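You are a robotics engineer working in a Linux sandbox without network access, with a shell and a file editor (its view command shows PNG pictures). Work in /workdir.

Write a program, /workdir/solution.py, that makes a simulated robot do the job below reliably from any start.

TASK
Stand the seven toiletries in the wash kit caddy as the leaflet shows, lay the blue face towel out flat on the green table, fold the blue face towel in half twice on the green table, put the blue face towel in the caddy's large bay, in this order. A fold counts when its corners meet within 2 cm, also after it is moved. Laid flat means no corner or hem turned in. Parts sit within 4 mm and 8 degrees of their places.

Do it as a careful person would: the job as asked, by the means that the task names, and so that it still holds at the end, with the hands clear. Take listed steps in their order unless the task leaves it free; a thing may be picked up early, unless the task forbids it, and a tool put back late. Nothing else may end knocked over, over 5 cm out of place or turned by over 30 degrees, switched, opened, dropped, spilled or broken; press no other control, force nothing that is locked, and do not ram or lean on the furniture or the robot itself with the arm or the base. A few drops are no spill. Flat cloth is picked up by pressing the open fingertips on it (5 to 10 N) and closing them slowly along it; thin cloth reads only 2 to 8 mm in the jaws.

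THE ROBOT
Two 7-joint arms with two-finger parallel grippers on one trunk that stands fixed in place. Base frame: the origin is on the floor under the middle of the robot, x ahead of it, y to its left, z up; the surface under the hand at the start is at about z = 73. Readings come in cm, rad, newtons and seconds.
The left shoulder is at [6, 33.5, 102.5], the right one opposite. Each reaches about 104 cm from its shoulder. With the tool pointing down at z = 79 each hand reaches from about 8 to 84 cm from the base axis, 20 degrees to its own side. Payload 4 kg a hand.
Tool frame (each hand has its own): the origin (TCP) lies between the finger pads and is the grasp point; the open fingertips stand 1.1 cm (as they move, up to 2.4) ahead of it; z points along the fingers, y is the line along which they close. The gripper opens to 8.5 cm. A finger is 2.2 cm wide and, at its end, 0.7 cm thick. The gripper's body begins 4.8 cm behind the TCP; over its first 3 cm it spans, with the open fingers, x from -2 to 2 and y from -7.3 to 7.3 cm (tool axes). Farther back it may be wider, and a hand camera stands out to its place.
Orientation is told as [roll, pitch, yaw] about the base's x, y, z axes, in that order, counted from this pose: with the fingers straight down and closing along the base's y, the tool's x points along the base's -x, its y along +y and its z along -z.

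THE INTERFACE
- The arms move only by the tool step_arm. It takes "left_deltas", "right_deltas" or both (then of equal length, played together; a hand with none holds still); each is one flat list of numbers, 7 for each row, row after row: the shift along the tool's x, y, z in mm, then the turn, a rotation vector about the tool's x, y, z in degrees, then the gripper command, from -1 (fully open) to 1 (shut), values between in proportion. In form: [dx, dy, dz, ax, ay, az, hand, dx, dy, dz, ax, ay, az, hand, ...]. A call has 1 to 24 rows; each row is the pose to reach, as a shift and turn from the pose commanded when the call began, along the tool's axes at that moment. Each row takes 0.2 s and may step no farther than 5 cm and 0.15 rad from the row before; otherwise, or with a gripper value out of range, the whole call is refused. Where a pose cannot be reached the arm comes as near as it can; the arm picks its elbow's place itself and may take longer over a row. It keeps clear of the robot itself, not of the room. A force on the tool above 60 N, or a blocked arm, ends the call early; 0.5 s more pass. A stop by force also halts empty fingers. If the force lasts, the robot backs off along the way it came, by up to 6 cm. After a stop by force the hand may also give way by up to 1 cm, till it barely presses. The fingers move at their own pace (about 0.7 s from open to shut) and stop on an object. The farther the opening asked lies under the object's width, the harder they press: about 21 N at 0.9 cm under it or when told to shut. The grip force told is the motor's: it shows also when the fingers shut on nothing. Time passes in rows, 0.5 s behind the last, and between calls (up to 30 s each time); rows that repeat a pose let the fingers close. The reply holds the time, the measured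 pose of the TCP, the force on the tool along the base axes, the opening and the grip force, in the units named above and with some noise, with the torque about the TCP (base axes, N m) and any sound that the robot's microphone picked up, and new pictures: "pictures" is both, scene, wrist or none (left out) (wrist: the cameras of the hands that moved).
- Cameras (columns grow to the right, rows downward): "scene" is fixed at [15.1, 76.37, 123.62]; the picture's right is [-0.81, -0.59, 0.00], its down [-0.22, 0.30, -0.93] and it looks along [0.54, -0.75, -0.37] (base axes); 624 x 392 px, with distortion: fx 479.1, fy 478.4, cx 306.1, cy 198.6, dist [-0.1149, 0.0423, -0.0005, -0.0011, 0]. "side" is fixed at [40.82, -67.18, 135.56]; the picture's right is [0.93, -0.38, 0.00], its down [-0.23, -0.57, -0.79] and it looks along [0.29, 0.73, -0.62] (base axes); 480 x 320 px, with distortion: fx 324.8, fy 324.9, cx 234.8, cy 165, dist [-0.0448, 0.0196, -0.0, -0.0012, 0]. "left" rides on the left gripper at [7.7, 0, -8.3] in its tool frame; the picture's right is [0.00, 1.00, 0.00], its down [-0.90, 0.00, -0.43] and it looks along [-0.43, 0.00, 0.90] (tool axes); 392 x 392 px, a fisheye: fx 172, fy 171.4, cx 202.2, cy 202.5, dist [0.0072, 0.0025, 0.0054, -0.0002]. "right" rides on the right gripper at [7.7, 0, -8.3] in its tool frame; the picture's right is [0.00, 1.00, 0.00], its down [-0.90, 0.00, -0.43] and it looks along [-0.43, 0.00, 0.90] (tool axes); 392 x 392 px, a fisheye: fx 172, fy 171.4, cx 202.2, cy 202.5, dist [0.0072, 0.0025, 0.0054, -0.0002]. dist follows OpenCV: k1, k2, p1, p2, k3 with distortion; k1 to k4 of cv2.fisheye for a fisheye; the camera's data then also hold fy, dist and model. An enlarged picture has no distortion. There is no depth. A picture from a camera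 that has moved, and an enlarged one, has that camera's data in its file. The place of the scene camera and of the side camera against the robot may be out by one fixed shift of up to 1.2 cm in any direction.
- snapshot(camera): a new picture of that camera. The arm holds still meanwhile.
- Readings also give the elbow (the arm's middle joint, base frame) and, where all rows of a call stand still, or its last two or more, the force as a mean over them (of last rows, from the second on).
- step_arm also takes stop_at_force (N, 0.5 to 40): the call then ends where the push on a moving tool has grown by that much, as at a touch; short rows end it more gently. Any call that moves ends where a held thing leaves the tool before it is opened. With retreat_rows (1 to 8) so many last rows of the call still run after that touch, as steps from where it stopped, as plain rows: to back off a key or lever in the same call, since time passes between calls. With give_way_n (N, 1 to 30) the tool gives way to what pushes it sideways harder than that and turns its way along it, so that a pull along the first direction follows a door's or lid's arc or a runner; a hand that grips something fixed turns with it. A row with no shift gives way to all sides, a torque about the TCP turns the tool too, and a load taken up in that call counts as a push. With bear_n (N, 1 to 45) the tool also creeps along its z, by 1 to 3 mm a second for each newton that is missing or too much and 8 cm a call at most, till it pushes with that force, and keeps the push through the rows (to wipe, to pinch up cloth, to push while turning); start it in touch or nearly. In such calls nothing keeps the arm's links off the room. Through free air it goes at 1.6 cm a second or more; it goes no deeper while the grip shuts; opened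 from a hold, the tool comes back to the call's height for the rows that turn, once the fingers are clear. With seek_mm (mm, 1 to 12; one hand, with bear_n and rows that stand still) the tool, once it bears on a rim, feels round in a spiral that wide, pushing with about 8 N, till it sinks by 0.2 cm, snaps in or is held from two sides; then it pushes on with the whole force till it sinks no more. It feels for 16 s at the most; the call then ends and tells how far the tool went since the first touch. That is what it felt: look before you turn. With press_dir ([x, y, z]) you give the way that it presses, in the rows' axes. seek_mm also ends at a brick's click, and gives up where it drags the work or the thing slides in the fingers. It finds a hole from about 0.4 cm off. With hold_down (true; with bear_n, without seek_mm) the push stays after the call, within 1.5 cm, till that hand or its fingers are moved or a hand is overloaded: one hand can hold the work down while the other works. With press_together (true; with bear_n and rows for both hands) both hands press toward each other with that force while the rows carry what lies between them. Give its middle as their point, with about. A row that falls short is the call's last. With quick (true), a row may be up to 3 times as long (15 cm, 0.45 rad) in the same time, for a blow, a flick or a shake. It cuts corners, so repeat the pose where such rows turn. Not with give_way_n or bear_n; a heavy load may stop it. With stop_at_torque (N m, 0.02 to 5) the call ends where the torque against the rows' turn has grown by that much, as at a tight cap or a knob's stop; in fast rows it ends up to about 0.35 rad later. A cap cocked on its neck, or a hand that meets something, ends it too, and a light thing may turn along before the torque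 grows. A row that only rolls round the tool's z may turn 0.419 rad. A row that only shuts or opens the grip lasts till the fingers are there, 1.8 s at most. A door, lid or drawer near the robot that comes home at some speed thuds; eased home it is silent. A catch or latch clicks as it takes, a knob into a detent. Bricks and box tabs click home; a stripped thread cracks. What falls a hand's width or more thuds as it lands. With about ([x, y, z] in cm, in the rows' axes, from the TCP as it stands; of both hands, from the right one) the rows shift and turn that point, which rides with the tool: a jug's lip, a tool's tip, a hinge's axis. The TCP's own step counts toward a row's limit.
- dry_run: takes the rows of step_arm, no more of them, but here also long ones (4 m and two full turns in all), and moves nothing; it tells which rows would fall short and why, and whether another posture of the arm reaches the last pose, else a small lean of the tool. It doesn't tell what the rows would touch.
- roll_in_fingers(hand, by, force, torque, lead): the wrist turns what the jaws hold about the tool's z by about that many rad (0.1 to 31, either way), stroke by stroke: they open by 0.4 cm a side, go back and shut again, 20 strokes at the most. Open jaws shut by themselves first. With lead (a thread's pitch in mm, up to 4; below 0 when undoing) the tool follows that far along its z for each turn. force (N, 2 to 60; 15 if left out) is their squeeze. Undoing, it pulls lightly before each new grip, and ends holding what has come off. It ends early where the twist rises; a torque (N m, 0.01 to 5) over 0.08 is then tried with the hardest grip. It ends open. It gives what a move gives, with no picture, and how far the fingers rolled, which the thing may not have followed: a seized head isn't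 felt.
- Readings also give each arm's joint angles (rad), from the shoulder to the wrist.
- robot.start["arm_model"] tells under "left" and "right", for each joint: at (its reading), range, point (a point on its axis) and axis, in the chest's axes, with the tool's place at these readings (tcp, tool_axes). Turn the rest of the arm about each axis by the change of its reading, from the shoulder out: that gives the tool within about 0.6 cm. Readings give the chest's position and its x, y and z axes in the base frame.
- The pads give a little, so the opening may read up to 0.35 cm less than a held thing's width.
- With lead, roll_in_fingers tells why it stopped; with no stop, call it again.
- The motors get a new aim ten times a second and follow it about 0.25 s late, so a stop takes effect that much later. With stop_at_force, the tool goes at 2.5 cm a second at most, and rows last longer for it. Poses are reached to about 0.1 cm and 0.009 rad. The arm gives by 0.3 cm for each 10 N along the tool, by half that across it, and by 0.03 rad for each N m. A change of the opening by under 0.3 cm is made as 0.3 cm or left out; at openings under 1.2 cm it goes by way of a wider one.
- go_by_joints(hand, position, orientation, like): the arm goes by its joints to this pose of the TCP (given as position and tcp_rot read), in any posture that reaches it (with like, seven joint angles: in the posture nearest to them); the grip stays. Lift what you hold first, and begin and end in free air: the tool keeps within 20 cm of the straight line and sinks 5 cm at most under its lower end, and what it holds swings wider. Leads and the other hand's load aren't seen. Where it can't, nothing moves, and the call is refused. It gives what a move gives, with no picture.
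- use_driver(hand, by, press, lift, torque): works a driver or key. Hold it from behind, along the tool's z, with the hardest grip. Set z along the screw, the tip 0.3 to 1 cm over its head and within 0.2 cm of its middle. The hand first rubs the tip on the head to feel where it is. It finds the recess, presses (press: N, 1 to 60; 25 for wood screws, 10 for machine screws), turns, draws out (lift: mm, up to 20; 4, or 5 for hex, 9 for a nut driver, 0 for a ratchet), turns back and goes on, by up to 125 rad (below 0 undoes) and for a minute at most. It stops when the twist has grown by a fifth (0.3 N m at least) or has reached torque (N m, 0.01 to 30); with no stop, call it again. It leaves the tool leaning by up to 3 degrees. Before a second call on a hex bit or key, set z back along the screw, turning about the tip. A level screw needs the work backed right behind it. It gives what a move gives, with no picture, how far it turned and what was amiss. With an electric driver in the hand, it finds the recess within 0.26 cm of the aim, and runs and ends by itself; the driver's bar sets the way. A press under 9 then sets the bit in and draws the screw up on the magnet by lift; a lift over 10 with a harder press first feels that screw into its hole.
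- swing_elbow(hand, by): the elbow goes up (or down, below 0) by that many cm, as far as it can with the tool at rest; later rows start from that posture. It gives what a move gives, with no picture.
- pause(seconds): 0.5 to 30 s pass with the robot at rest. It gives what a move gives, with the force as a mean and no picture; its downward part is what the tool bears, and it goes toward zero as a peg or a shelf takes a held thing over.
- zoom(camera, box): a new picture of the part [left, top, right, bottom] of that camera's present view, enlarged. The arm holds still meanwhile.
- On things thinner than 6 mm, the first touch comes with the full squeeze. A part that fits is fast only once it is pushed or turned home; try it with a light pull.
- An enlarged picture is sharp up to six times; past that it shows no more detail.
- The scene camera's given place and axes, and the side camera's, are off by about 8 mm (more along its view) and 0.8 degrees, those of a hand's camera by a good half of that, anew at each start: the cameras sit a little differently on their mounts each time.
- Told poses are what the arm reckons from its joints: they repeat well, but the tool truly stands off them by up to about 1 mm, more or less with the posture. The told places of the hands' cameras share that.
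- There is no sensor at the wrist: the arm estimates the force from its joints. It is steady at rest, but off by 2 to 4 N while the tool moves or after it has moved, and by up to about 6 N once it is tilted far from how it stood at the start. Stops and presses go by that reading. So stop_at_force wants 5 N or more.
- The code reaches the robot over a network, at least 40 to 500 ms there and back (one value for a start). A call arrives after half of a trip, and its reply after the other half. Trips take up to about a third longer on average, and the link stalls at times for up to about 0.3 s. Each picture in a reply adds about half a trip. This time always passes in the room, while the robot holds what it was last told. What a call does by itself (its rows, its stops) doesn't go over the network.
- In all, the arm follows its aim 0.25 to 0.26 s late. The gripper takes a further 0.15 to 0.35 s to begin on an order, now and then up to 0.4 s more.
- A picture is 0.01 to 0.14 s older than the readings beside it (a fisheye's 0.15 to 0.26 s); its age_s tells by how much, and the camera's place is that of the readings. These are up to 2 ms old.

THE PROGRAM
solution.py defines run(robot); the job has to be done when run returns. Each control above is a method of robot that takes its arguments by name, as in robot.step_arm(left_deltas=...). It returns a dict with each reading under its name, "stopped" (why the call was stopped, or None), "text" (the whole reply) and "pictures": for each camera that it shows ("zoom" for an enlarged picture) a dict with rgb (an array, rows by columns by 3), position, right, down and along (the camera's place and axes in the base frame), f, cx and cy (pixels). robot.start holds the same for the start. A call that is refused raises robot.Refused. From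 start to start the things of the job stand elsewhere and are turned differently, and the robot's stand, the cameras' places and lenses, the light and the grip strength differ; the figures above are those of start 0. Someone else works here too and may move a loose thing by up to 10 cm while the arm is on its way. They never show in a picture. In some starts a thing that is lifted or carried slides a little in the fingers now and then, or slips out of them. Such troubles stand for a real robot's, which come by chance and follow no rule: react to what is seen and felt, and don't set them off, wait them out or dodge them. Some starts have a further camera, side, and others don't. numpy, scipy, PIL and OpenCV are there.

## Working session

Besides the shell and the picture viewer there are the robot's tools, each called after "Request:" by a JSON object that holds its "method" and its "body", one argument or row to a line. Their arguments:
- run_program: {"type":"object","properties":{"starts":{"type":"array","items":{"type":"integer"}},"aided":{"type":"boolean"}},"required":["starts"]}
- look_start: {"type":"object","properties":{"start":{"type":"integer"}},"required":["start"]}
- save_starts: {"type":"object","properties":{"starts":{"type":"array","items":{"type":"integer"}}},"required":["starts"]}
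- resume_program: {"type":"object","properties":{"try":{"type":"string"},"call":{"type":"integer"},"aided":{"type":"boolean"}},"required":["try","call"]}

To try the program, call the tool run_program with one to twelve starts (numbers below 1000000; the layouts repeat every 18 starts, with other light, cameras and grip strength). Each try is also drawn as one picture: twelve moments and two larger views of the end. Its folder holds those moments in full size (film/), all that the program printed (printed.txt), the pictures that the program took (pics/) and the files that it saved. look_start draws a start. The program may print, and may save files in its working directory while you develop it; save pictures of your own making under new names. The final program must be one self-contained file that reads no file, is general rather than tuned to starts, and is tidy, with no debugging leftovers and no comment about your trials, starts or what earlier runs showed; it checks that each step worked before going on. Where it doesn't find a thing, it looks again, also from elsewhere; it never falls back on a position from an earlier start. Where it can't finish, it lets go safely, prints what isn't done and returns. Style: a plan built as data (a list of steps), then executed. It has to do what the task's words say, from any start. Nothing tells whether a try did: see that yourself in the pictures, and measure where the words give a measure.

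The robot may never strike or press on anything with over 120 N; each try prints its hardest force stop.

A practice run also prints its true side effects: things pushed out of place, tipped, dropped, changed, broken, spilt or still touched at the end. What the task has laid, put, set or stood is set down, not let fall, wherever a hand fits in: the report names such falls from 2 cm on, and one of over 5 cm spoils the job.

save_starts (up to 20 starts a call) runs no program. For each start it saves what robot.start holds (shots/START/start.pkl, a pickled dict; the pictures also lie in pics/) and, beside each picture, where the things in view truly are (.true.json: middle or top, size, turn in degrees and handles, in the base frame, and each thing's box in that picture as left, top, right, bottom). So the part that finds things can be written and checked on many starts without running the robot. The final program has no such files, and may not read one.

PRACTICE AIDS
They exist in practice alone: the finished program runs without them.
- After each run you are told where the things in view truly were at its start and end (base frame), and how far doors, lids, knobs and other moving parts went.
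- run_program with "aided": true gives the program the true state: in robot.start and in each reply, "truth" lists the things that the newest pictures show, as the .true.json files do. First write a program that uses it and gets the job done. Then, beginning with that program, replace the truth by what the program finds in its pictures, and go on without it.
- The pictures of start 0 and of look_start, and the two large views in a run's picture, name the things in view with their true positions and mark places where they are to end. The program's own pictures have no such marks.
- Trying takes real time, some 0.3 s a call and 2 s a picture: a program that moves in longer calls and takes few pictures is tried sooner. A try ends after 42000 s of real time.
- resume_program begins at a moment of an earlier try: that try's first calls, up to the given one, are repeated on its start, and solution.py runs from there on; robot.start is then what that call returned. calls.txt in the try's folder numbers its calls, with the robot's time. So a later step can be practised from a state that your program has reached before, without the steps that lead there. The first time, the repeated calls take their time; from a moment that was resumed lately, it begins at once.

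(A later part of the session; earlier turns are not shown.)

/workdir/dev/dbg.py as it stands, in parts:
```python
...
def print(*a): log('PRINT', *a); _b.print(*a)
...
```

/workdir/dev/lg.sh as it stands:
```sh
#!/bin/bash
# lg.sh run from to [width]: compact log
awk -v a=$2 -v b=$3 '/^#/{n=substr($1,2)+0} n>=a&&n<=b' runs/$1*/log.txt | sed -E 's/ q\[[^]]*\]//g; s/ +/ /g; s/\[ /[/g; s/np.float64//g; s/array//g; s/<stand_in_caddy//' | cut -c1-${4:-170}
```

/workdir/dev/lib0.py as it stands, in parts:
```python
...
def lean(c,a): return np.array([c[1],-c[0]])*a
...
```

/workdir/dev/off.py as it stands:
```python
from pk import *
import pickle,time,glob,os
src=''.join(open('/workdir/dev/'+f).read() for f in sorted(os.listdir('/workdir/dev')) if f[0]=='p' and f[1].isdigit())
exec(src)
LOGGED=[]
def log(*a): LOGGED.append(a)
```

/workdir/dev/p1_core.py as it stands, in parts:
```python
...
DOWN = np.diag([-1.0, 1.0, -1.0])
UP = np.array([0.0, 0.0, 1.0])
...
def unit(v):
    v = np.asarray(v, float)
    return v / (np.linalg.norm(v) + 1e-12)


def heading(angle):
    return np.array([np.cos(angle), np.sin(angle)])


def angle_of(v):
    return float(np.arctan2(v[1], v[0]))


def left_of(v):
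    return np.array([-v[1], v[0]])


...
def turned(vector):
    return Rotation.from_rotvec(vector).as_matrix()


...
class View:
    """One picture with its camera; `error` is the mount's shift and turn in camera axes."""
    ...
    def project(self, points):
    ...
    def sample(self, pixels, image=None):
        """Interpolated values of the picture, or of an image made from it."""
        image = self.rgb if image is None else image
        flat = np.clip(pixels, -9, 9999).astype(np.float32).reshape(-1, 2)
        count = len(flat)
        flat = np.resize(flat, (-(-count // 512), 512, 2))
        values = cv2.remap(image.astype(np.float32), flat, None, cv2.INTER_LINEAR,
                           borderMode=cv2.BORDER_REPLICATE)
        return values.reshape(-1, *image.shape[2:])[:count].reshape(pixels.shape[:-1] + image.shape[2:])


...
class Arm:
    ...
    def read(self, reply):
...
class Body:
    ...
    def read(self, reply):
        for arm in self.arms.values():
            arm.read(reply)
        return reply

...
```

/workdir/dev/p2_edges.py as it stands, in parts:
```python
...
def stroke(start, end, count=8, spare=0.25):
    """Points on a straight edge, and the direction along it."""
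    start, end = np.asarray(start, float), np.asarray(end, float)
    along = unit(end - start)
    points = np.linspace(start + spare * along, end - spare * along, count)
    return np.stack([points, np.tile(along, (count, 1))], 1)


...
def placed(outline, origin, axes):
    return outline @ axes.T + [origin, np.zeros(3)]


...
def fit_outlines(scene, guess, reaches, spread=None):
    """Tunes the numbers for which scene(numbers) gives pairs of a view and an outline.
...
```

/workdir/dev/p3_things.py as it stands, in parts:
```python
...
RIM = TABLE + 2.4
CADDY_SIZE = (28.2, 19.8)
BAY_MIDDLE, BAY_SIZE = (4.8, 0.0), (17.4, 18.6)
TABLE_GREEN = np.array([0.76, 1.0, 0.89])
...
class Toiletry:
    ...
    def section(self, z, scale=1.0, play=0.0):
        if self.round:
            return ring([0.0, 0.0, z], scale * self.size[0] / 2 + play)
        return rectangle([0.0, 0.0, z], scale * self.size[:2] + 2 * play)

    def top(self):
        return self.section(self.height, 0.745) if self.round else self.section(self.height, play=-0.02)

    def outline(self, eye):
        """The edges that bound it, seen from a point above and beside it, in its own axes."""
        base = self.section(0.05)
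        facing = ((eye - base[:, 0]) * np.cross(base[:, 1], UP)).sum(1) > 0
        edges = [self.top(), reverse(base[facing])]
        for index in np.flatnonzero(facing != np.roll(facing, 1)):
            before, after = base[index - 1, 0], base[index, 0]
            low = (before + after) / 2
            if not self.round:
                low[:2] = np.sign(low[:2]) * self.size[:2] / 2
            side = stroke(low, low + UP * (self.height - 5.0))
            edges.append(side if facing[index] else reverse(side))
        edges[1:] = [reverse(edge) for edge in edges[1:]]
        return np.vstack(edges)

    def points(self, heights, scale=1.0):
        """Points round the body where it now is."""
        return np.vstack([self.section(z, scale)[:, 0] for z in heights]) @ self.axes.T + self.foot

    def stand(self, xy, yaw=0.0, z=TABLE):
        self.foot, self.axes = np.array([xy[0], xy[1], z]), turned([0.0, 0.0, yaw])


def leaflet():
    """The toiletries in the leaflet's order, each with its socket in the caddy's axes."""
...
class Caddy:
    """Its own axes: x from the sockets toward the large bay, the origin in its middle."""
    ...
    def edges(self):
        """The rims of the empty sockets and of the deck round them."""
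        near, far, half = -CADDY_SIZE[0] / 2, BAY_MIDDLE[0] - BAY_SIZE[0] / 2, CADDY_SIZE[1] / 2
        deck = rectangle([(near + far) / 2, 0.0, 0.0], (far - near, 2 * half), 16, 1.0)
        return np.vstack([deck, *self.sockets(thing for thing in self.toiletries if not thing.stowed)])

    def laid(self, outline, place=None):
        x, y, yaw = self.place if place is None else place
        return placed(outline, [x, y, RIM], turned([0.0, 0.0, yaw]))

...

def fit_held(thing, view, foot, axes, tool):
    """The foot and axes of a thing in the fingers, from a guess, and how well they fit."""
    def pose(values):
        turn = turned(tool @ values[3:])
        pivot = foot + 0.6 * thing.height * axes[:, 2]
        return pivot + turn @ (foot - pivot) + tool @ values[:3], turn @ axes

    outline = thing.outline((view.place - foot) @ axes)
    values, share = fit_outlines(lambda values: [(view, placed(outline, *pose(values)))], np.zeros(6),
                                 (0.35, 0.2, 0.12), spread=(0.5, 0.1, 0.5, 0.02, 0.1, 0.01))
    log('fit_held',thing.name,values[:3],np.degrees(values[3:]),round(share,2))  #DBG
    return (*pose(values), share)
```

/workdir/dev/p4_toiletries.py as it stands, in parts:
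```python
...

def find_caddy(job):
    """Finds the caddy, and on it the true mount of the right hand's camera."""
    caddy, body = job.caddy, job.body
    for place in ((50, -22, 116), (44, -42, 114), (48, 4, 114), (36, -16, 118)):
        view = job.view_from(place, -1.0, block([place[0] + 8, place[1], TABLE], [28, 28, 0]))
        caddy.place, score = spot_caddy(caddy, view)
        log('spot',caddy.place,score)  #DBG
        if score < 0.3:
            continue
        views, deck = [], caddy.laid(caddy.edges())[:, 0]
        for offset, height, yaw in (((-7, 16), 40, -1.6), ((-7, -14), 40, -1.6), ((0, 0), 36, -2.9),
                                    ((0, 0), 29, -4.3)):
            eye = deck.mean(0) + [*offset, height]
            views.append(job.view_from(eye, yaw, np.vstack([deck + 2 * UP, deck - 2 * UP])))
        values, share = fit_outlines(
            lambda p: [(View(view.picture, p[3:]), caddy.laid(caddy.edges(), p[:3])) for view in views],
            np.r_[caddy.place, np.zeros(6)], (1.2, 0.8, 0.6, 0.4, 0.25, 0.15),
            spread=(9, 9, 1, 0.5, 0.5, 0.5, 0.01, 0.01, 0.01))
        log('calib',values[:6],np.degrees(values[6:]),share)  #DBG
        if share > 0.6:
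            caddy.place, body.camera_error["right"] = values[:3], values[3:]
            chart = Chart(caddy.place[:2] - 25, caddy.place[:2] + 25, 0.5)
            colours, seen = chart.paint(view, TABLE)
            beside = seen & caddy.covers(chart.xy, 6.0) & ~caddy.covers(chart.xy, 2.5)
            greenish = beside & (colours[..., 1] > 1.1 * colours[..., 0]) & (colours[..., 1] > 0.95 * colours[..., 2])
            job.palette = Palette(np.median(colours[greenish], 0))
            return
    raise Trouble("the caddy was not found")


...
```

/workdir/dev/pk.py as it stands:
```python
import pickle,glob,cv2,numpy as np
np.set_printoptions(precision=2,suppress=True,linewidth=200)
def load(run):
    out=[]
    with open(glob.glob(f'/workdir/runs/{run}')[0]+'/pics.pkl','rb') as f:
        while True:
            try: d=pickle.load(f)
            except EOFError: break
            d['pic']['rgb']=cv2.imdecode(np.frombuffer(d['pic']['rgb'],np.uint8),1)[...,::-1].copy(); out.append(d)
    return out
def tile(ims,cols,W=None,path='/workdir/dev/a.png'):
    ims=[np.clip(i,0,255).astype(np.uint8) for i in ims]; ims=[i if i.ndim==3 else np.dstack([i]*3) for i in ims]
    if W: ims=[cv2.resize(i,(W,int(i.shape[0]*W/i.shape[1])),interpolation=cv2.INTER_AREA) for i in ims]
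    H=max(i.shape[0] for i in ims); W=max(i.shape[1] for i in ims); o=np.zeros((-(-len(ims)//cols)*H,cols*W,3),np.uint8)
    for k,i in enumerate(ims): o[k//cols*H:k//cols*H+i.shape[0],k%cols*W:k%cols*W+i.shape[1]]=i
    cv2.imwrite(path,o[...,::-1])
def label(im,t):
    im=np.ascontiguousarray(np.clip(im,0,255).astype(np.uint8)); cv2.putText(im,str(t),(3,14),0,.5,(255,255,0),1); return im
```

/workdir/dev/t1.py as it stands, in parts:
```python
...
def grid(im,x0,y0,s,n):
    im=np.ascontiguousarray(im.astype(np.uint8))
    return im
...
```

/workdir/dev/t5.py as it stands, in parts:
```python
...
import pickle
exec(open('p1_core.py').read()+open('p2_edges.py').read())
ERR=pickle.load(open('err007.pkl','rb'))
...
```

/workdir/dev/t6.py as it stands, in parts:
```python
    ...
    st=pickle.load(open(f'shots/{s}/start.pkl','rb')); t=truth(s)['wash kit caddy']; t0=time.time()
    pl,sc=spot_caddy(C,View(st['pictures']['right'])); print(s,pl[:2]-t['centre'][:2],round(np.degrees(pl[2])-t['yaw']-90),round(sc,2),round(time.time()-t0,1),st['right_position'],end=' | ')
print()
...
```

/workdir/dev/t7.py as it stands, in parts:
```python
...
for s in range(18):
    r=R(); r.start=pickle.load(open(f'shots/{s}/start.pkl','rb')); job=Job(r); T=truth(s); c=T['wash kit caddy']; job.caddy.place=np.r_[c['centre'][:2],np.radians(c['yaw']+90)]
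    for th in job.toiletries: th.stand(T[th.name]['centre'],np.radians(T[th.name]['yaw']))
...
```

View /workdir/dev/a.png

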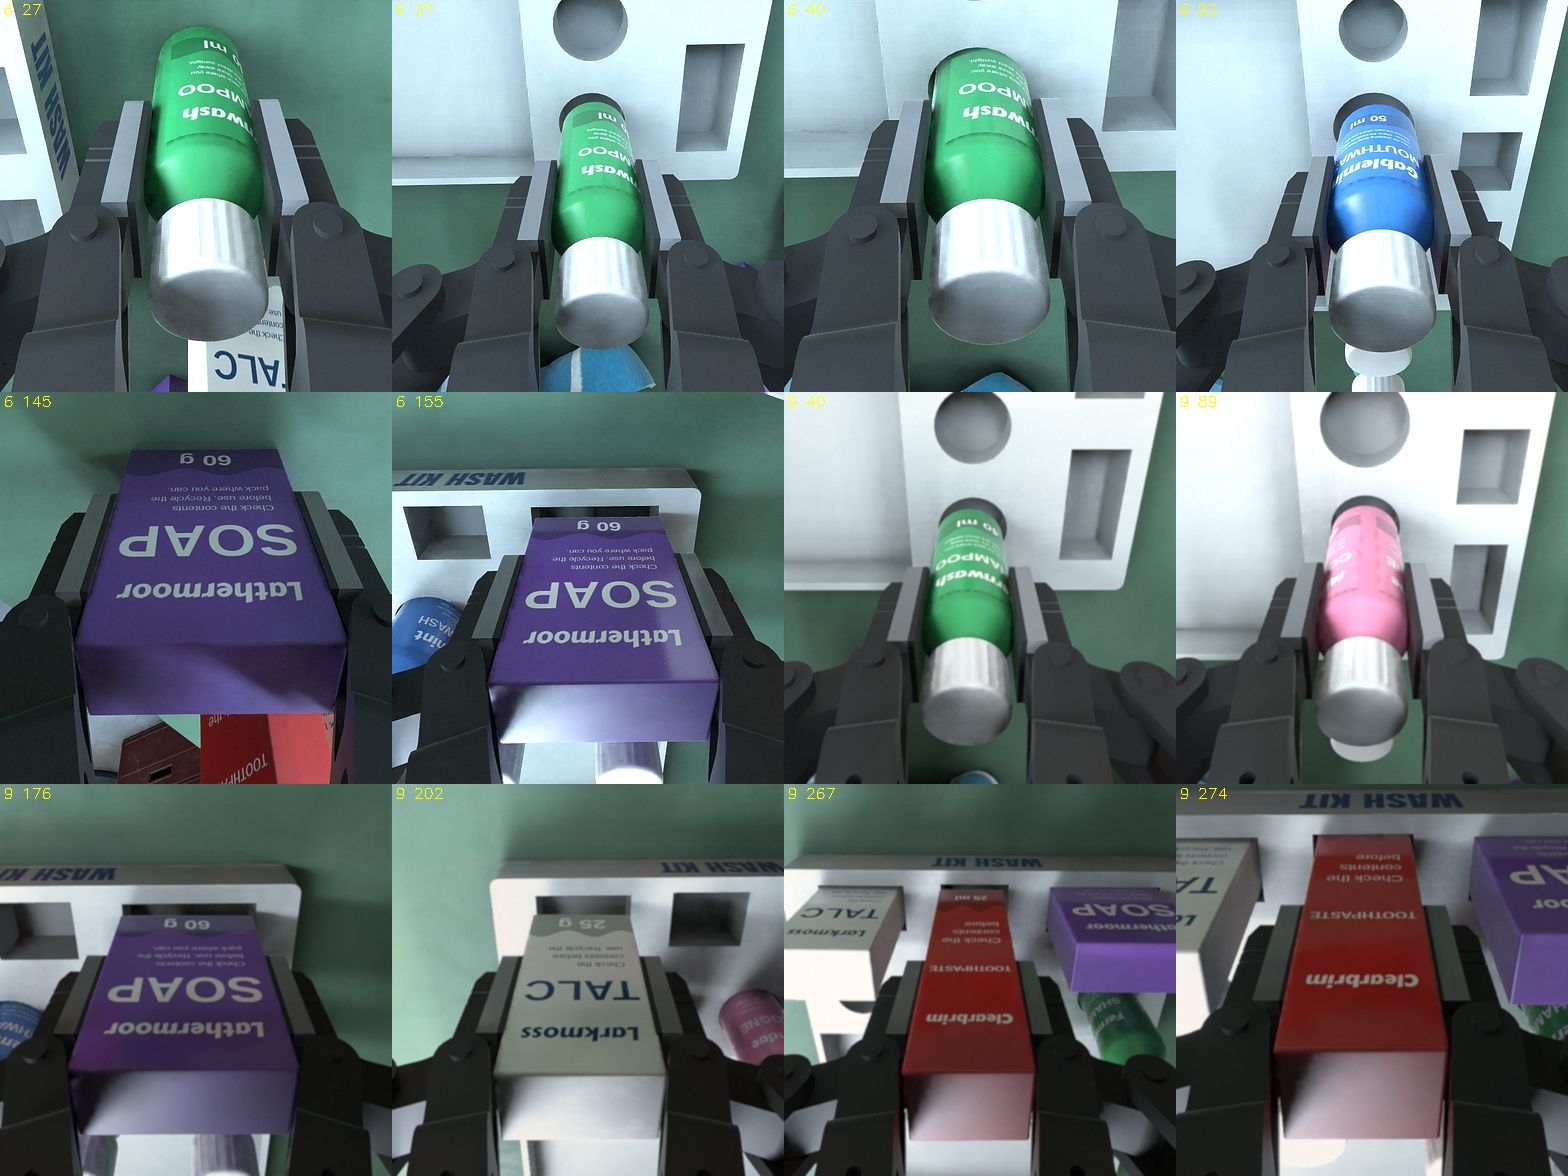

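```bash
cd /workdir/dev; cat > t8.py <<'E'
from off import *
names=[t.name for t in leaflet()]
for s in (0,6,7,9,15,3):
    o=str(s); last=None
    for d in load(f'008_start{s}'):
        if 'insert' not in d['by']: continue
        r=d['read']; p=np.array(r['right_position']); A=Rotation.from_euler('xyz',r['right_tcp_rot']).as_matrix()@DOWN
        n=min(names,key=lambda n:np.linalg.norm(np.array(d['truth'][n]['centre'])-p)); t=d['truth'][n]
        if n!=last: o+='\n   '+n[:5]
        last=n; o+=' %s%s'%(np.round((np.array(t['centre'])-p)@A,1),t['tilt'] or '')
    print(o.replace('0. ','0').replace('  ',' '))
T=leaflet(); C=Caddy(T)
for s in (0,7,3):
    P=[d for d in load(f'008_start{s}') if 'find_caddy' in d['by']][1:]; t=P[0]['truth']['wash kit caddy']; C.place=np.r_[t['centre'][:2],np.radians(t['yaw']+90)]
    sc=lambda p:[(View(d['pic'],p[3:]),C.laid(C.edges(),p[:3])) for d in P]
    v,sh=fit_outlines(sc,np.r_[C.place,np.zeros(6)],(1.2,.8,.6,.4,.25,.15),spread=(9,9,1,.5,.5,.5,.01,.01,.01)); print(s,v[:6],np.degrees(v[6:]),sh,[d['pic'].get('age_s') for d in P])
    for vw,o in sc(v):
        q,sh=fit_outlines(lambda p:[(vw,C.laid(C.edges(),p))],v[:3],(.5,.3,.15)); print('    ',q-v[:3],round(sh,2))
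E
python3 t8.py
```

```text
0
  mouth [-0.1 -0 1.2] [-0.1 -0.1 1.2] [-0.1 -0.1 1.2] [ 0 -0.1 0.9]
  lotio [ 0.1 -0 1.2] [ 0.1 -0 1.2]
  soap [-0.1 0 1. ] [-0.2 0 1. ]
6
  shamp [0 0 1.7] [0 0.1 1.7] [-0.1 0 1.7] [0 0 1.7]
  colog [-0 0 1.7] [0.1 0 1.8] [0 0.1 1.7] [0.1 0 1.7]
  mouth [-0.1 0 1.2] [-0.1 0 1.2] [-0.1 0 1.2] [-0.1 -0 1.2]
  lotio [-0 -0 1.3] [-0.1 -0.1 1.3]1 [-0 -0 1.4] [-0 -0.1 1.3]
  soap [-0.1 0 0.9] [-0.1 0 0.9] [-0.1 -0 0.9] [-0.1 -0 0.9]
  talc [-0.1 -0.1 1.1] [-0.1 -0 1.1] [-0.1 0 1.1] [-0 -0 1.1]
  tooth [-0.1 0 5.4]1 [-0 0 5.4] [-0.1 0 5.5] [-0.1 -0 5.4]
7
  colog [-0 0.1 1.7] [-0.1 0.1 1.7] [-0 0.1 1.8] [0 0.1 1.7]
  lotio [-0 0 1.3] [ 0 -0 1.3] [-0.1 0.1 1.3]
  soap [0 0 0.9] [0 0 0.9] [ 0.1 -0 0.9] [ 0.1 -0 0.9]
  talc [-0.1 0 1.1] [ 0 -0 1.1] [-0 0 1.1]
  tooth [-0 0 2.5] [-0 -0 2.5]
9
  shamp [-0.1 -0.1 1.8] [-0.1 -0 1.8] [-0 -0.1 1.8] [-0 -0.1 1.8]
  colog [ 0 -0 1.7] [-0.1 -0.1 1.8] [-0 -0 1.7] [-0.1 -0 1.7]
  mouth [-0.2 -0 1.2] [-0.2 -0.1 1.2]1 [-0.3 -0 1.2] [-0.1 -0 1.2]
  soap [0.1 0 0.9] [ 0 -0 0.9] [ 0 -0 0.9]1 [0 0.1 0.9]
  talc [-0.1 -0 1.2] [-0.1 0 1.2] [-0 -0 1.2]
  tooth [0.1 0 2.5] [0 0 2.6] [0.2 0 2.7] [0 0 2.6]
15
  shamp [-0.1 0.1 1.8] [-0.1 0 1.8] [-0.1 -0 1.8] [-0 -0 1.8]
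  colog [0 0 1.8] [ 0 -0 1.8] [-0 0 1.8] [0.1 0 1.8]
  mouth [-0 -0 1.1] [0.3 0 1.5]1 [0.3 0.1 1.5]1 [ 0.2 -0 1.4]2
  soap [0 0 3.9] [ 0.1 -0.1 3.9] [ 0.1 -0 3.9] [ 0.1 -0 3.9]
  talc [-0.1 -0 2.1]
  tooth [-0 -0 5.4] [-0 -0 5.5] [-0.1 -0.1 5.4]
3
  shamp [0.1 0.1 1.7] [0.1 0 1.7] [0.1 0 1.8] [ 0.1 -0 1.7]
  colog [0.1 0.1 1.7] [0.1 0 1.8]1 [0.1 0 1.7] [0.1 0 1.8]
  mouth [0.1 0 1.2] [0.1 0 1.2] [ 0.1 -0 1.2] [0.2 0 1.2]
  soap [-0 -0 0.9] [ 0 -0 0.9] [-0 -0 0.9] [-0 -0 0.9]
  talc [0.1 0 1. ] [ 0.1 -0 1.1] [ 0.2 -0 1.1] [ 0.1 -0 1.1]
  tooth [-0 -0 2.6] [0 0 2.7]
0 [ 68.41 -16.98  -0.    -0.75  -0.1    0.84] [-0.01  0.88  0.33] 0.8098958333333334 [0.201, 0.18, 0.18, 0.19]
     [ 0.02 -0.06 -0.01] 0.88
     [0.   0.01 0.  ] 0.85
     [-0.    0.11  0.01] 0.94
     [-0.01 -0.02 -0.  ] 0.94
7 [ 53.39 -22.04  -0.    -0.05   0.06  -0.32] [-0.03 -0.37  0.84] 0.9462555066079296 [0.229, 0.218, 0.224, 0.224]
     [-0.    0.01 -0.  ] 0.94
     [ 0. -0.  0.] 0.94
     [-0.  0.  0.] 0.95
     [ 0. -0. -0.] 0.94
3 [ 58.45 -29.04  -0.06   0.23  -0.03   0.54] [0.23 0.08 0.01] 0.9444444444444444 [0.214, 0.213, 0.224, 0.206]
     [ 0.01  0.   -0.  ] 0.94
     [ 0.01 -0.01  0.  ] 0.94
     [-0.02  0.02  0.  ] 0.94
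     [-0.   -0.01 -0.  ] 0.94
```

```bash
cd /workdir/dev
python3 - <<'E'
s=open('p3_things.py').read()
a=s.index('def fit_held'); s=s[:a]+'''def fit_held(thing, view, foot, axes, tool):
    """The foot and axes of a thing that may have slid along the pads, and how well they fit."""
    pivot = foot + 0.6 * thing.height * axes[:, 2]

    def moved(points, values):
        turns = turned(np.multiply.outer(values[..., 2], tool[:, 1]))
        shifts = values[..., :2] @ tool.T[[0, 2]] + values[..., 3:] * tool[:, 1]
        return (points - pivot) @ np.swapaxes(turns, -1, -2) + (pivot + shifts)[..., None, :]

    outline = placed(thing.outline((view.place - foot) @ axes), foot, axes)
    sharpness = Sharpness(view, outline)
    best = np.zeros(4)
    for step, counts in ((0.1, (12, 18, 7, 0)), (0.03, (4, 4, 4, 3)), (0.012, (3, 3, 3, 2))):
        steps = (step * scale * np.arange(-count, count + 1) for count, scale in zip(counts, (1, 1, 0.25, 1)))
        tries = best + np.stack(np.meshgrid(*steps), -1).reshape(-1, 4)
        scores = sharpness.at(moved(outline[:, 0], tries), 0.4 * step)
        best = tries[np.argmax(scores - np.abs(tries) @ [0.03, 0.02, 0.5, 0.1])]
    log('fit_held',thing.name,best*[1,1,57.3,1],round(scores.max(),2))  #DBG
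    return moved(foot[None], best)[0], turned(best[2] * tool[:, 1]) @ axes, float(scores.max())
'''
a=s.index('    def outline(self, eye)'); b=s.index('    def points(self')
s=s[:a]+'''    def outline(self, eye):
        """Its clear edges, seen from a point above and beside it, in its own axes."""
        def facing(section):
            return ((eye - section[:, 0]) * np.cross(section[:, 1], UP)).sum(1) > 0

        base, front = self.section(0.03), facing(self.section(0.0))
        edges = [self.top(), base[front], base[front]]
        if self.round:
            edges.append(self.section(self.height - CAP, 0.75)[front])
        for index in np.flatnonzero(front != np.roll(front, 1)):
            low = (base[index - 1, 0] + base[index, 0]) / 2
            if not self.round:
                low[:2] = np.sign(low[:2]) * self.size[:2] / 2
            edges.append(stroke(low, low + UP * (self.height - 3.0), 12))
        return np.vstack(edges)

'''+s[b:]
s=s.replace('CADDY_SIZE = (28.2, 19.8)\n','CAP = 1.4\nCADDY_SIZE = (28.2, 19.8)\n')
open('p3_things.py','w').write(s)
s=open('p2_edges.py').read()
s+='''

class Sharpness:
    """Rates many placings of an outline by the steps of colour across it."""

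    def __init__(self, view, outline):
        self.view, pixels = view, view.project(outline[:, 0])
        along = view.project(outline[:, 0] + 0.01 * outline[:, 1]) - pixels
        x, y = left_of(along.T) / np.linalg.norm(along, axis=1)
        self.weights = np.column_stack([x * x, 2 * x * y, y * y])
        self.scale = np.median((outline[:, 0] - view.place) @ view.axes[:, 2]) / view.focal[0]

    def at(self, points, blur):
        blur = max(blur / self.scale, 0.8)
        image = cv2.GaussianBlur(np.sqrt(np.float32(self.view.rgb)), (0, 0), blur) * blur
        down, right = np.gradient(image, axis=(0, 1))
        tensor = np.dstack([(right * right).sum(2), (right * down).sum(2), (down * down).sum(2)])
        steps = np.sqrt(np.abs((self.view.sample(self.view.project(points), tensor) * self.weights).sum(-1)))
        return (steps / (steps + 0.5)).mean(-1)
'''
open('p2_edges.py','w').write(s)
s=open('p1_core.py').read()
s=s.replace("flat = np.resize(flat, (-(-count // 512), 512, 2))","flat = np.resize(flat, (-(-count // 2048), 2048, 2))")
open('p1_core.py','w').write(s)
E
cat > t9.py <<'E'
from off import *
import sys
T={t.name:t for t in leaflet()}; names=list(T); ims=[]
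for s in (6,9,15,3,7):
    o=str(s); last=None
    for d in load(f'008_start{s}'):
        if 'insert' not in d['by']: continue
        r=d['read']; p=np.array(r['right_position']); A=Rotation.from_euler('xyz',r['right_tcp_rot']).as_matrix()@DOWN
        n=min(names,key=lambda n:np.linalg.norm(np.array(d['truth'][n]['centre'])-p)); t=d['truth'][n]; th=T[n]
        if n!=last:
            o+='\n   '+n[:5]; k=0; z0=p[2]-73; ax=A.T@turned([0,0,np.radians(t['yaw'])])
            if not th.round: ax=np.round(ax)
        last=n; k+=1
        if k==4: continue
        v=View(d['pic'],d['err']['right']); t0=time.time()
        f,a,sc=fit_held(th,v,p+A@[0,0,z0],A@ax,A); b=LOGGED[-1][2]
        c=f+a[:,2]*th.height/2; e=(c-t['centre'])@A
        o+=f' | {b[0]:5.2f} {b[1]:5.2f} {b[2]:4.1f} {b[3]:5.2f} s{sc:.2f} e{e[0]:5.2f} {e[2]:5.2f}'
        if k==3 and s in(6,9):
            im=v.rgb.copy()
            for q in v.project(placed(th.outline((v.place-f)@a),f,a)[:,0]): cv2.circle(im,tuple(int(round(x)) for x in q),1,(255,255,0),-1)
            ims.append(im)
    print(o)
print(time.time()-t0); tile(ims[:12],4)
E
python3 t9.py
```

```text
6
   shamp | -0.18  0.05 -3.7  0.09 s0.50 e-0.24  0.05 |  0.33  1.17  0.3  0.11 s0.59 e 0.31  1.17 |  0.29 -0.13  1.7  0.06 s0.59 e 0.39 -0.11
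   colog | -0.34  0.77 -0.6  0.08 s0.46 e-0.33  0.77 |  0.67  0.67 -1.9  0.03 s0.51 e 0.57  0.61 |  0.30 -0.28  0.6 -0.06 s0.53 e 0.33 -0.22
   mouth | -0.10  0.08 -0.9  0.11 s0.61 e-0.01  0.08 |  0.15  1.33  0.6  0.06 s0.55 e 0.23  1.30 |  0.31 -0.21  2.0 -0.04 s0.59 e 0.46 -0.24
   lotio | -0.02  0.05 -0.9  0.11 s0.59 e-0.02  0.05 |  0.56 -0.25  4.6  0.00 s0.61 e 0.68 -0.22 |  0.30 -0.19  1.0  0.10 s0.64 e 0.35 -0.24
   soap  | -0.13 -0.01  0.0  0.11 s0.56 e 0.02 -0.01 |  0.39  0.60  0.3 -0.06 s0.46 e 0.52  0.63 | -0.16  0.03  0.8  0.11 s0.70 e 0.00  0.03
   talc  | -0.01 -0.04 -0.5  0.06 s0.29 e 0.07 -0.04 | -0.06 -0.03  0.2  0.08 s0.64 e 0.03  0.02 | -0.42  1.82  0.2 -0.09 s0.53 e-0.34  1.83
   tooth | -0.11  0.11  0.2  0.09 s0.54 e-0.05  0.16 |  0.10 -0.14 -1.0  0.05 s0.55 e 0.12 -0.13 |  0.35 -0.32  0.4  0.01 s0.55 e 0.42 -0.35
9
   shamp |  0.02 -0.09 -1.0 -0.11 s0.46 e 0.11 -0.09 |  0.42  0.98  0.0 -0.02 s0.54 e 0.50  0.96 |  0.29 -0.21  2.6 -0.01 s0.55 e 0.33 -0.18
   colog |  0.03 -0.10 -1.0 -0.08 s0.60 e 0.01 -0.10 |  0.26  1.14  0.0 -0.06 s0.56 e 0.34  1.03 |  0.19 -0.08  2.6 -0.05 s0.65 e 0.26 -0.09
   mouth | -0.21 -0.01 -0.7 -0.04 s0.59 e-0.03 -0.01 |  0.05  1.30  1.7 -0.04 s0.56 e 0.25  1.31 |  0.09 -0.12  4.0 -0.04 s0.62 e 0.41 -0.10
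   soap  |  0.03 -0.06  0.0 -0.07 s0.53 e-0.06 -0.06 | -0.01 -0.06  0.2 -0.11 s0.62 e-0.05 -0.06 |  0.00 -0.02  0.3 -0.07 s0.64 e-0.02 -0.03
   talc  | -0.23  0.04  0.0 -0.06 s0.55 e-0.18  0.04 | -0.15  0.07  0.9 -0.08 s0.66 e-0.07  0.02 | -0.13  0.03  0.8 -0.05 s0.65 e-0.08  0.03
   tooth | -0.02  0.02  0.6 -0.06 s0.65 e-0.12  0.07 | -0.01  0.05  0.9 -0.07 s0.67 e-0.02  0.02 |  0.14  0.03  2.0 -0.05 s0.67 e 0.02 -0.03
15
   shamp |  0.04 -0.05 -0.8  0.01 s0.52 e 0.11 -0.05 |  0.40 -0.10  4.7 -0.01 s0.61 e 0.56 -0.16 |  0.14 -0.10  1.9  0.02 s0.67 e 0.26 -0.10
   colog |  0.11 -0.07 -0.7  0.03 s0.57 e 0.08 -0.07 |  0.15 -0.02 -0.7 -0.03 s0.59 e 0.10 -0.05 |  0.13 -0.07 -0.7  0.03 s0.63 e 0.11 -0.11
   mouth | -0.06  0.01 -0.4  0.00 s0.60 e-0.04  0.01 |  0.31  0.32  0.5 -0.01 s0.65 e 0.01 -0.05 |  0.29  0.31  0.6  0.03 s0.63 e 0.01 -0.02
   soap  |  0.06  0.02  0.0  0.02 s0.56 e 0.01  0.02 |  0.13  0.07 -0.3  0.03 s0.61 e 0.07  0.02 |  0.06  0.04  0.0  0.00 s0.62 e-0.01  0.00
   talc  | -0.22  0.12 -0.6  0.02 s0.50 e-0.17  0.12
   tooth | -0.22  0.10 -0.9 -0.05 s0.58 e-0.20  0.15 | -0.19  0.24  1.0 -0.05 s0.64 e-0.14  0.22 | -0.13  0.16  0.7 -0.05 s0.65 e-0.06  0.19
3
   shamp |  0.01  0.07 -0.7 -0.07 s0.52 e-0.09  0.07 |  0.18  1.30  0.3 -0.04 s0.57 e 0.14  1.34 |  0.15  0.00  1.7 -0.05 s0.62 e 0.14 -0.04
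   colog |  0.03  0.04 -0.7 -0.09 s0.57 e-0.04  0.04 |  0.06  1.56  0.4 -0.11 s0.52 e-0.06  1.51 |  0.15  0.02  1.9 -0.10 s0.61 e 0.12  0.06
   mouth | -0.02  0.09 -0.7 -0.09 s0.54 e-0.09  0.09 |  0.03  0.11 -0.6 -0.09 s0.54 e-0.10  0.07 |  0.21  0.01  2.3 -0.03 s0.60 e 0.11  0.01
   soap  | -0.09  0.09 -0.3 -0.05 s0.58 e-0.07  0.09 | -0.14  0.09  0.0 -0.10 s0.62 e-0.14  0.12 | -0.12  0.09  0.0 -0.09 s0.61 e-0.09  0.13
   talc  | -0.04  0.13  0.8 -0.08 s0.56 e-0.16  0.13 | -0.02  0.21  0.4 -0.09 s0.60 e-0.15  0.14 | -0.02  0.17  0.4 -0.06 s0.67 e-0.18  0.09
   tooth | -0.10  0.02 -0.4 -0.04 s0.62 e-0.06  0.07 | -0.19  0.12  0.3 -0.07 s0.64 e-0.20  0.09
7
   colog |  0.04  0.02 -0.3 -0.04 s0.33 e 0.06  0.02 |  0.33  1.14  0.2 -0.02 s0.55 e 0.38  1.14 |  0.02  0.03 -0.1 -0.01 s0.56 e 0.02 -0.04
   lotio |  0.01  0.00 -0.4 -0.08 s0.55 e 0.05  0.00 |  0.43  1.04  0.0 -0.01 s0.58 e 0.44  1.05 |  0.13 -0.00  2.1 -0.06 s0.67 e 0.24  0.01
   soap  | -0.02  0.02  0.2 -0.05 s0.58 e-0.04  0.02 | -0.08  0.04  0.6 -0.10 s0.64 e-0.12  0.10 |  0.26 -0.03  3.6 -0.10 s0.52 e 0.20 -0.07
   talc  | -0.13  0.10  0.3 -0.09 s0.67 e-0.07  0.10 | -0.16  0.14  1.2 -0.07 s0.63 e-0.15  0.12 | -0.12  0.12  0.6 -0.09 s0.63 e-0.10  0.14
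   tooth | -0.03 -0.02 -0.2 -0.07 s0.62 e-0.01  0.03 | -0.31  0.11  0.0 -0.09 s0.68 e-0.28  0.18
0.17354869842529297
```

View /workdir/dev/a.png

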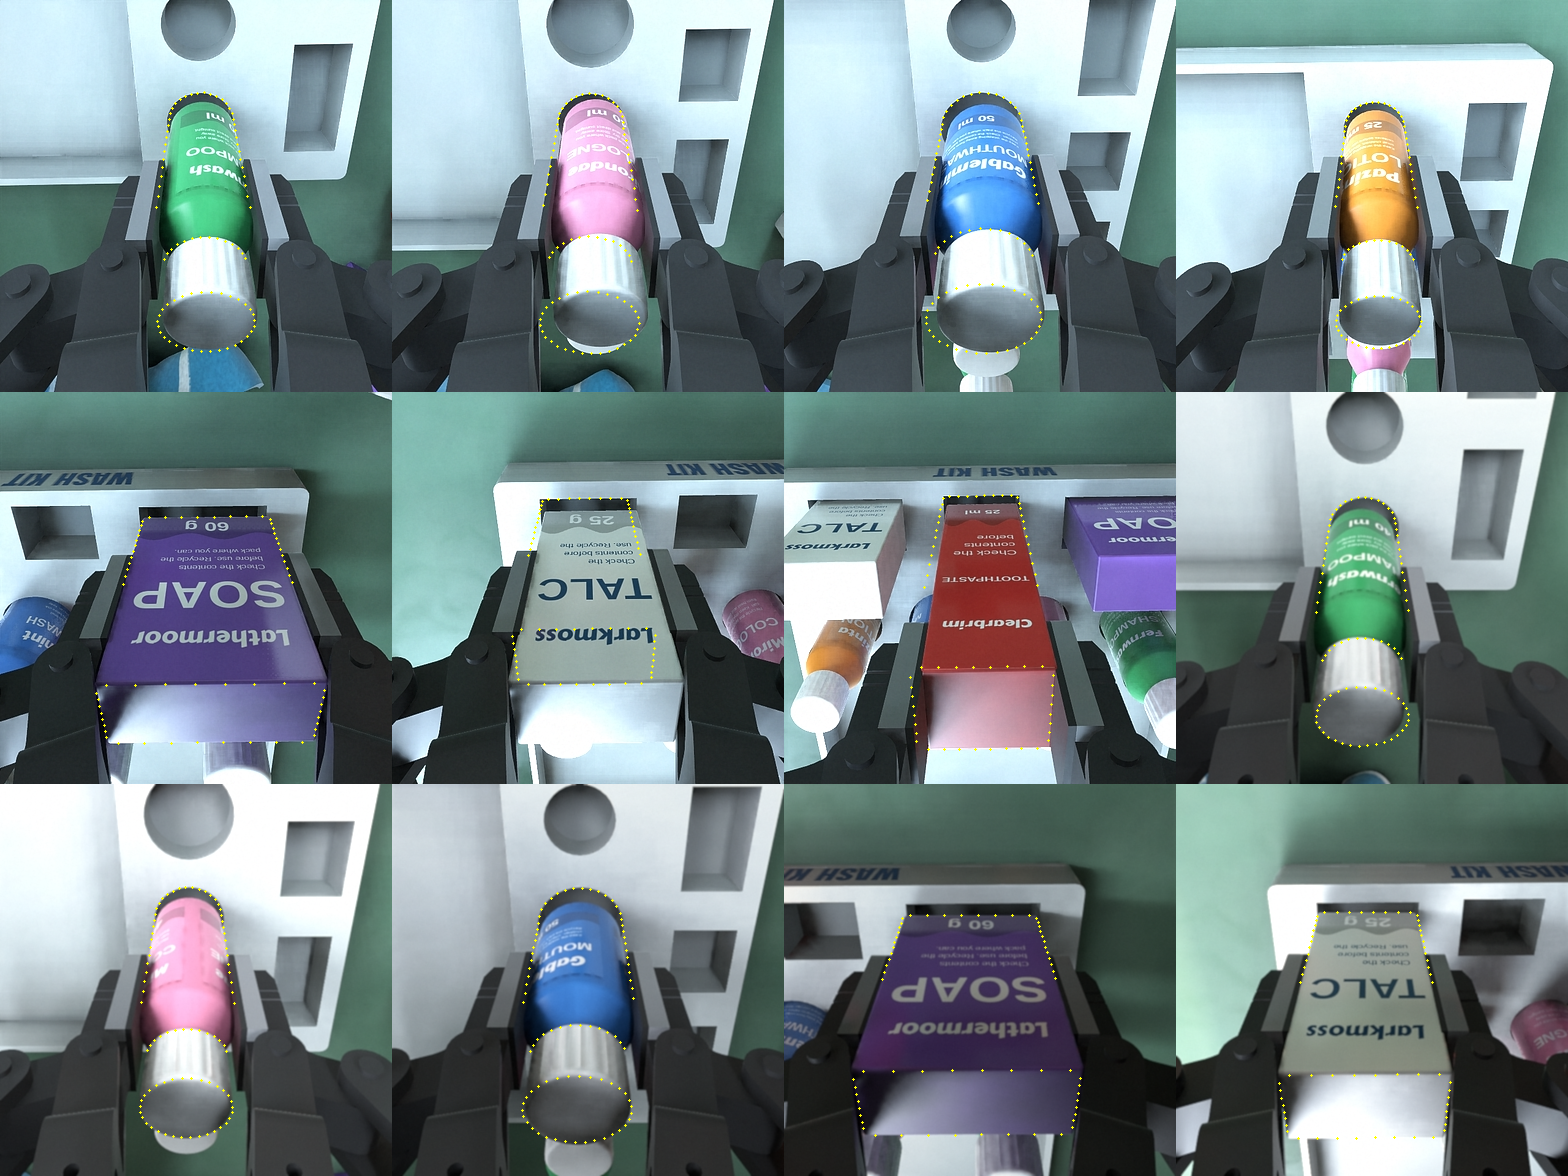

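```bash
cd /workdir/dev; python3 - <<'E'
s=open('p3_things.py').read()
a=s.index('def fit_held'); s=s[:a]+'''def fit_gripped(thing, view):
    """The foot of a thing that stands between the closed fingers, as the hand's camera sees it."""
    outline = placed(thing.outline((view.place - thing.foot) @ thing.axes), thing.foot, thing.axes)
    shifts = lattice((0.02, 0.02, 0.0), (15, 15, 0))
    scores = sharpness(view, outline, outline[:, 0] + shifts[:, None])
    return thing.foot + shifts[np.argmax(scores - 0.25 * np.linalg.norm(shifts, axis=1))]


def print_of(view, points):
    """The fine pattern, such as lettering, that a view shows at the points; scaled to unit length."""
    scale = np.linalg.norm(points.reshape(-1, 3)[0] - view.place) / view.focal[0]
    image = np.sqrt(np.float32(view.rgb)).mean(2)
    image = cv2.GaussianBlur(image, (0, 0), 0.04 / scale) - cv2.GaussianBlur(image, (0, 0), 0.13 / scale)
    values = np.tanh(view.sample(view.project(points), image) / 0.5)
    return values / np.linalg.norm(values, axis=-1, keepdims=True)
'''
s=s.replace('''    def points(self, heights''','''    def face(self, eye):
        """Points all over the side that is turned toward a point, in its own axes."""
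        across, z = (grid.ravel() for grid in np.meshgrid(np.linspace(-1, 1, 17), np.arange(0.25, self.height - 0.3, 0.1)))
        if self.round:
            radius = self.size[0] / 2 * np.interp(self.height - z, [CAP, CAP + 0.5, CAP + 1.3], [0.74, 0.88, 1.0])
            return np.vstack([radius * heading(angle_of(eye) + 0.85 * across), z]).T
        front = np.eye(2)[np.abs(eye[:2]).argmax()] * np.sign(eye[:2])
        return np.column_stack([(front + 0.8 * np.outer(across, left_of(front))) * self.size[:2] / 2, z])

    def points(self, heights''')
open('p3_things.py','w').write(s)
s=open('p2_edges.py').read()
a=s.index('class Sharpness'); s=s[:a]+'''def sharpness(view, outline, placings):
    """Rates many placings of an outline's points by the steps of colour across it."""
    along = view.project(outline[:, 0] + 0.01 * outline[:, 1]) - view.project(outline[:, 0])
    x, y = left_of(along.T) / np.linalg.norm(along, axis=1)
    down, right = np.gradient(cv2.GaussianBlur(np.sqrt(np.float32(view.rgb)), (0, 0), 1.5), axis=(0, 1))
    tensor = np.dstack([(right * right).sum(2), (right * down).sum(2), (down * down).sum(2)])
    steps = (view.sample(view.project(placings), tensor) * np.column_stack([x * x, 2 * x * y, y * y])).sum(-1)
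    return (1 - 0.35 / (np.sqrt(np.abs(steps)) + 0.35)).mean(-1)


def lattice(steps, counts):
    """All combinations of up to so many steps either way."""
    rows = (step * np.arange(-count, count + 1) for step, count in zip(steps, counts))
    return np.stack(np.meshgrid(*rows), -1).reshape(-1, len(steps))
'''
open('p2_edges.py','w').write(s)
E
cat > t9.py <<'E'
from off import *
import sys
T={t.name:t for t in leaflet()}; names=list(T); ims=[]
def slid(points,slides):
    turns=turned(np.multiply.outer(slides[...,2],[0,1.,0]))
    return points@np.swapaxes(turns,-1,-2)+(slides[...,:2]@np.eye(3)[[0,2]])[...,None,:]
for s in (6,9,15,3,7):
    o=str(s); last=None
    for d in load(f'008_start{s}'):
        if 'insert' not in d['by']: continue
        r=d['read']; p=np.array(r['right_position']); A=Rotation.from_euler('xyz',r['right_tcp_rot']).as_matrix()@DOWN
        n=min(names,key=lambda n:np.linalg.norm(np.array(d['truth'][n]['centre'])-p)); t=d['truth'][n]; th=T[n]
        v=View(d['pic'],d['err']['right']); t0=time.time()
        if n!=last:
            last=n; k=0; ax=A.T@turned([0,0,np.radians(t['yaw'])])
            if not th.round: ax=np.round(ax)
            th.stand(p,angle_of((A@ax)[:,0])); f=fit_gripped(th,v); th.foot=f
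            o+='\n   '+n[:5]+f' {((f-p)@A)[:2]} e{((f-t["centre"])@A)[:2]}'
            face=(th.face((v.place-f)@th.axes)@th.axes.T+f-p)@A; ref=print_of(v,face@A.T+p); foot=(f-p)@A
            im=v.rgb.copy()
            for q in v.project(placed(th.outline((v.place-f)@th.axes),f,th.axes)[:,0]): cv2.circle(im,tuple(int(round(x)) for x in q),1,(255,255,0),-1)
            if s in(6,7): ims.append(im)
            continue
        k+=1
        if k==3: continue
        best=np.zeros(3)
        for steps,counts,sub in (((.12,.12,.03),(9,14,5),3),((.04,.04,.008),(4,4,4),1),((.015,.015,.003),(3,3,3),1)):
            tries=best+lattice(steps,counts); sc=print_of(v,slid(face[::sub],tries)@A.T+p)@unit(ref[::sub]); best=tries[np.argmax(sc-np.abs(tries)@[.05,.03,.6])]
        df=slid(foot[None],best)[0]-foot
        o+=f' | {best[0]:5.2f} {best[1]:5.2f} {best[2]*57:4.1f} foot {df[0]:5.2f} s{sc.max():.2f}'
    print(o)
print(time.time()-t0); tile(ims[:12],6,260)
E
python3 t9.py
```

```text
6
   shamp [0.01 0.11] e[0.   0.09] |  0.07 -0.08  0.0 foot  0.07 s0.83 |  0.01 -0.01  0.0 foot  0.01 s0.82
   colog [0.02 0.15] e[0.02 0.12] |  0.06  0.01  0.0 foot  0.05 s0.88 |  0.00  0.00  0.0 foot  0.00 s0.88
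   mouth [-0.05  0.1 ] e[0.06 0.08] | -0.03  0.00  0.0 foot -0.03 s0.85 | -0.06 -0.01  0.0 foot -0.06 s0.81
   lotio [0.02 0.12] e[0.03 0.14] | -0.10  0.09  0.8 foot -0.03 s0.74 |  0.00 -0.01  0.0 foot  0.00 s0.88
   soap  [-0.12  0.11] e[0.03 0.1 ] | -0.01 -0.00  0.2 foot  0.00 s0.76 | -0.01  0.04  0.1 foot -0.00 s0.91
   talc  [-0.07  0.08] e[0.01 0.15] |  0.14 -0.20 -0.7 foot  0.09 s0.28 |  0.27 -0.31 -1.7 foot  0.12 s0.28
   tooth [-0.06  0.08] e[0.   0.07] |  0.01 -0.04 -0.2 foot -0.02 s0.70 |  0.01 -0.04 -0.2 foot -0.03 s0.65
9
   shamp [-0.07 -0.11] e[ 0.04 -0.05] |  0.01  0.00  0.2 foot  0.03 s0.88 | -0.01 -0.00  0.0 foot -0.01 s0.87
   colog [-0.08 -0.09] e[-0.1  -0.06] |  0.00  0.01  0.0 foot  0.00 s0.89 |  0.00  0.01  0.0 foot  0.00 s0.87
   mouth [-0.2  -0.05] e[-0.01 -0.04] |  0.01 -0.04  0.0 foot  0.01 s0.86 | -0.01 -0.01  0.0 foot -0.02 s0.85
   soap  [-0.02 -0.08] e[-0.11 -0.12] | -0.01 -0.04  0.0 foot -0.01 s0.84 | -0.04  0.04  0.0 foot -0.04 s0.95
   talc  [-0.17 -0.08] e[-0.12 -0.08] |  0.00  0.06  0.0 foot  0.00 s0.94 | -0.07  0.15  0.5 foot -0.04 s0.95
   tooth [ 0.04 -0.06] e[-0.07 -0.09] |  0.03 -0.00  0.0 foot  0.03 s0.91 |  0.07  0.01  0.0 foot  0.07 s0.88
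15
   shamp [0.01 0.01] e[ 0.09 -0.04] | -0.25  0.43  1.3 foot -0.11 s0.82 | -0.02 -0.03  0.0 foot -0.02 s0.84
   colog [0.01 0.  ] e[ 0.01 -0.03] |  0.15 -0.13 -0.6 foot  0.08 s0.73 |  0.01  0.00 -0.3 foot -0.02 s0.86
   mouth [-0.03 -0.  ] e[0.01 0.02] |  0.40  0.24  0.9 foot  0.48 s0.60 |  0.34  0.33  1.1 foot  0.43 s0.72
   soap  [0.09 0.  ] e[ 0.04 -0.02] |  0.01  0.13  0.0 foot  0.01 s0.93 |  0.00  0.01 -0.2 foot -0.02 s0.82
   talc  [-0.04 -0.01] e[ 0.01 -0.01]
   tooth [-0.04 -0.1 ] e[-0.01 -0.07] |  0.03  0.00  0.0 foot  0.03 s0.83 |  0.03  0.01  0.0 foot  0.03 s0.79
3
   shamp [ 0.07 -0.07] e[-0.03 -0.12] | -0.05 -0.01  0.1 foot -0.04 s0.89 | -0.05  0.04  0.3 foot -0.02 s0.83
   colog [ 0.06 -0.09] e[-0.   -0.14] |  0.01  0.01  0.0 foot  0.01 s0.92 |  0.00  0.00  0.0 foot  0.00 s0.84
   mouth [ 0.06 -0.06] e[-0.   -0.09] |  0.06  0.01  0.0 foot  0.05 s0.93 |  0.00  0.04  0.2 foot  0.02 s0.83
   soap  [-0.03 -0.05] e[-0.   -0.03] |  0.03 -0.07 -0.5 foot -0.01 s0.81 |  0.01 -0.04 -0.5 foot -0.03 s0.83
   talc  [ 0.07 -0.05] e[-0.06 -0.09] |  0.03  0.03 -0.2 foot  0.02 s0.93 | -0.02  0.09  0.2 foot -0.01 s0.95
   tooth [-0.07 -0.04] e[-0.02 -0.01] |  0.00  1.44  2.2 foot  0.30 s0.63
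7
   colog [ 0.04 -0.04] e[ 0.07 -0.13] | -0.03  0.03 -0.6 foot -0.09 s0.57 | -0.03  0.05 -0.8 foot -0.11 s0.53
   lotio [ 0.02 -0.07] e[ 0.04 -0.07] |  0.01  0.01  0.0 foot  0.01 s0.91 | -0.01 -0.01  0.0 foot -0.01 s0.89
   soap  [ 0.02 -0.04] e[-0.   -0.06] | -0.01 -0.04 -0.2 foot -0.02 s0.90 |  0.11 -0.08 -0.5 foot  0.07 s0.86
   talc  [-0.04 -0.05] e[ 0.01 -0.05] | -0.03  0.03  0.5 foot  0.01 s0.92 | -0.01  0.03  0.0 foot -0.01 s0.97
   tooth [-0.04 -0.11] e[-0.02 -0.14] |  0.01 -0.12 -0.5 foot -0.05 s0.87
0.9378082752227783
```

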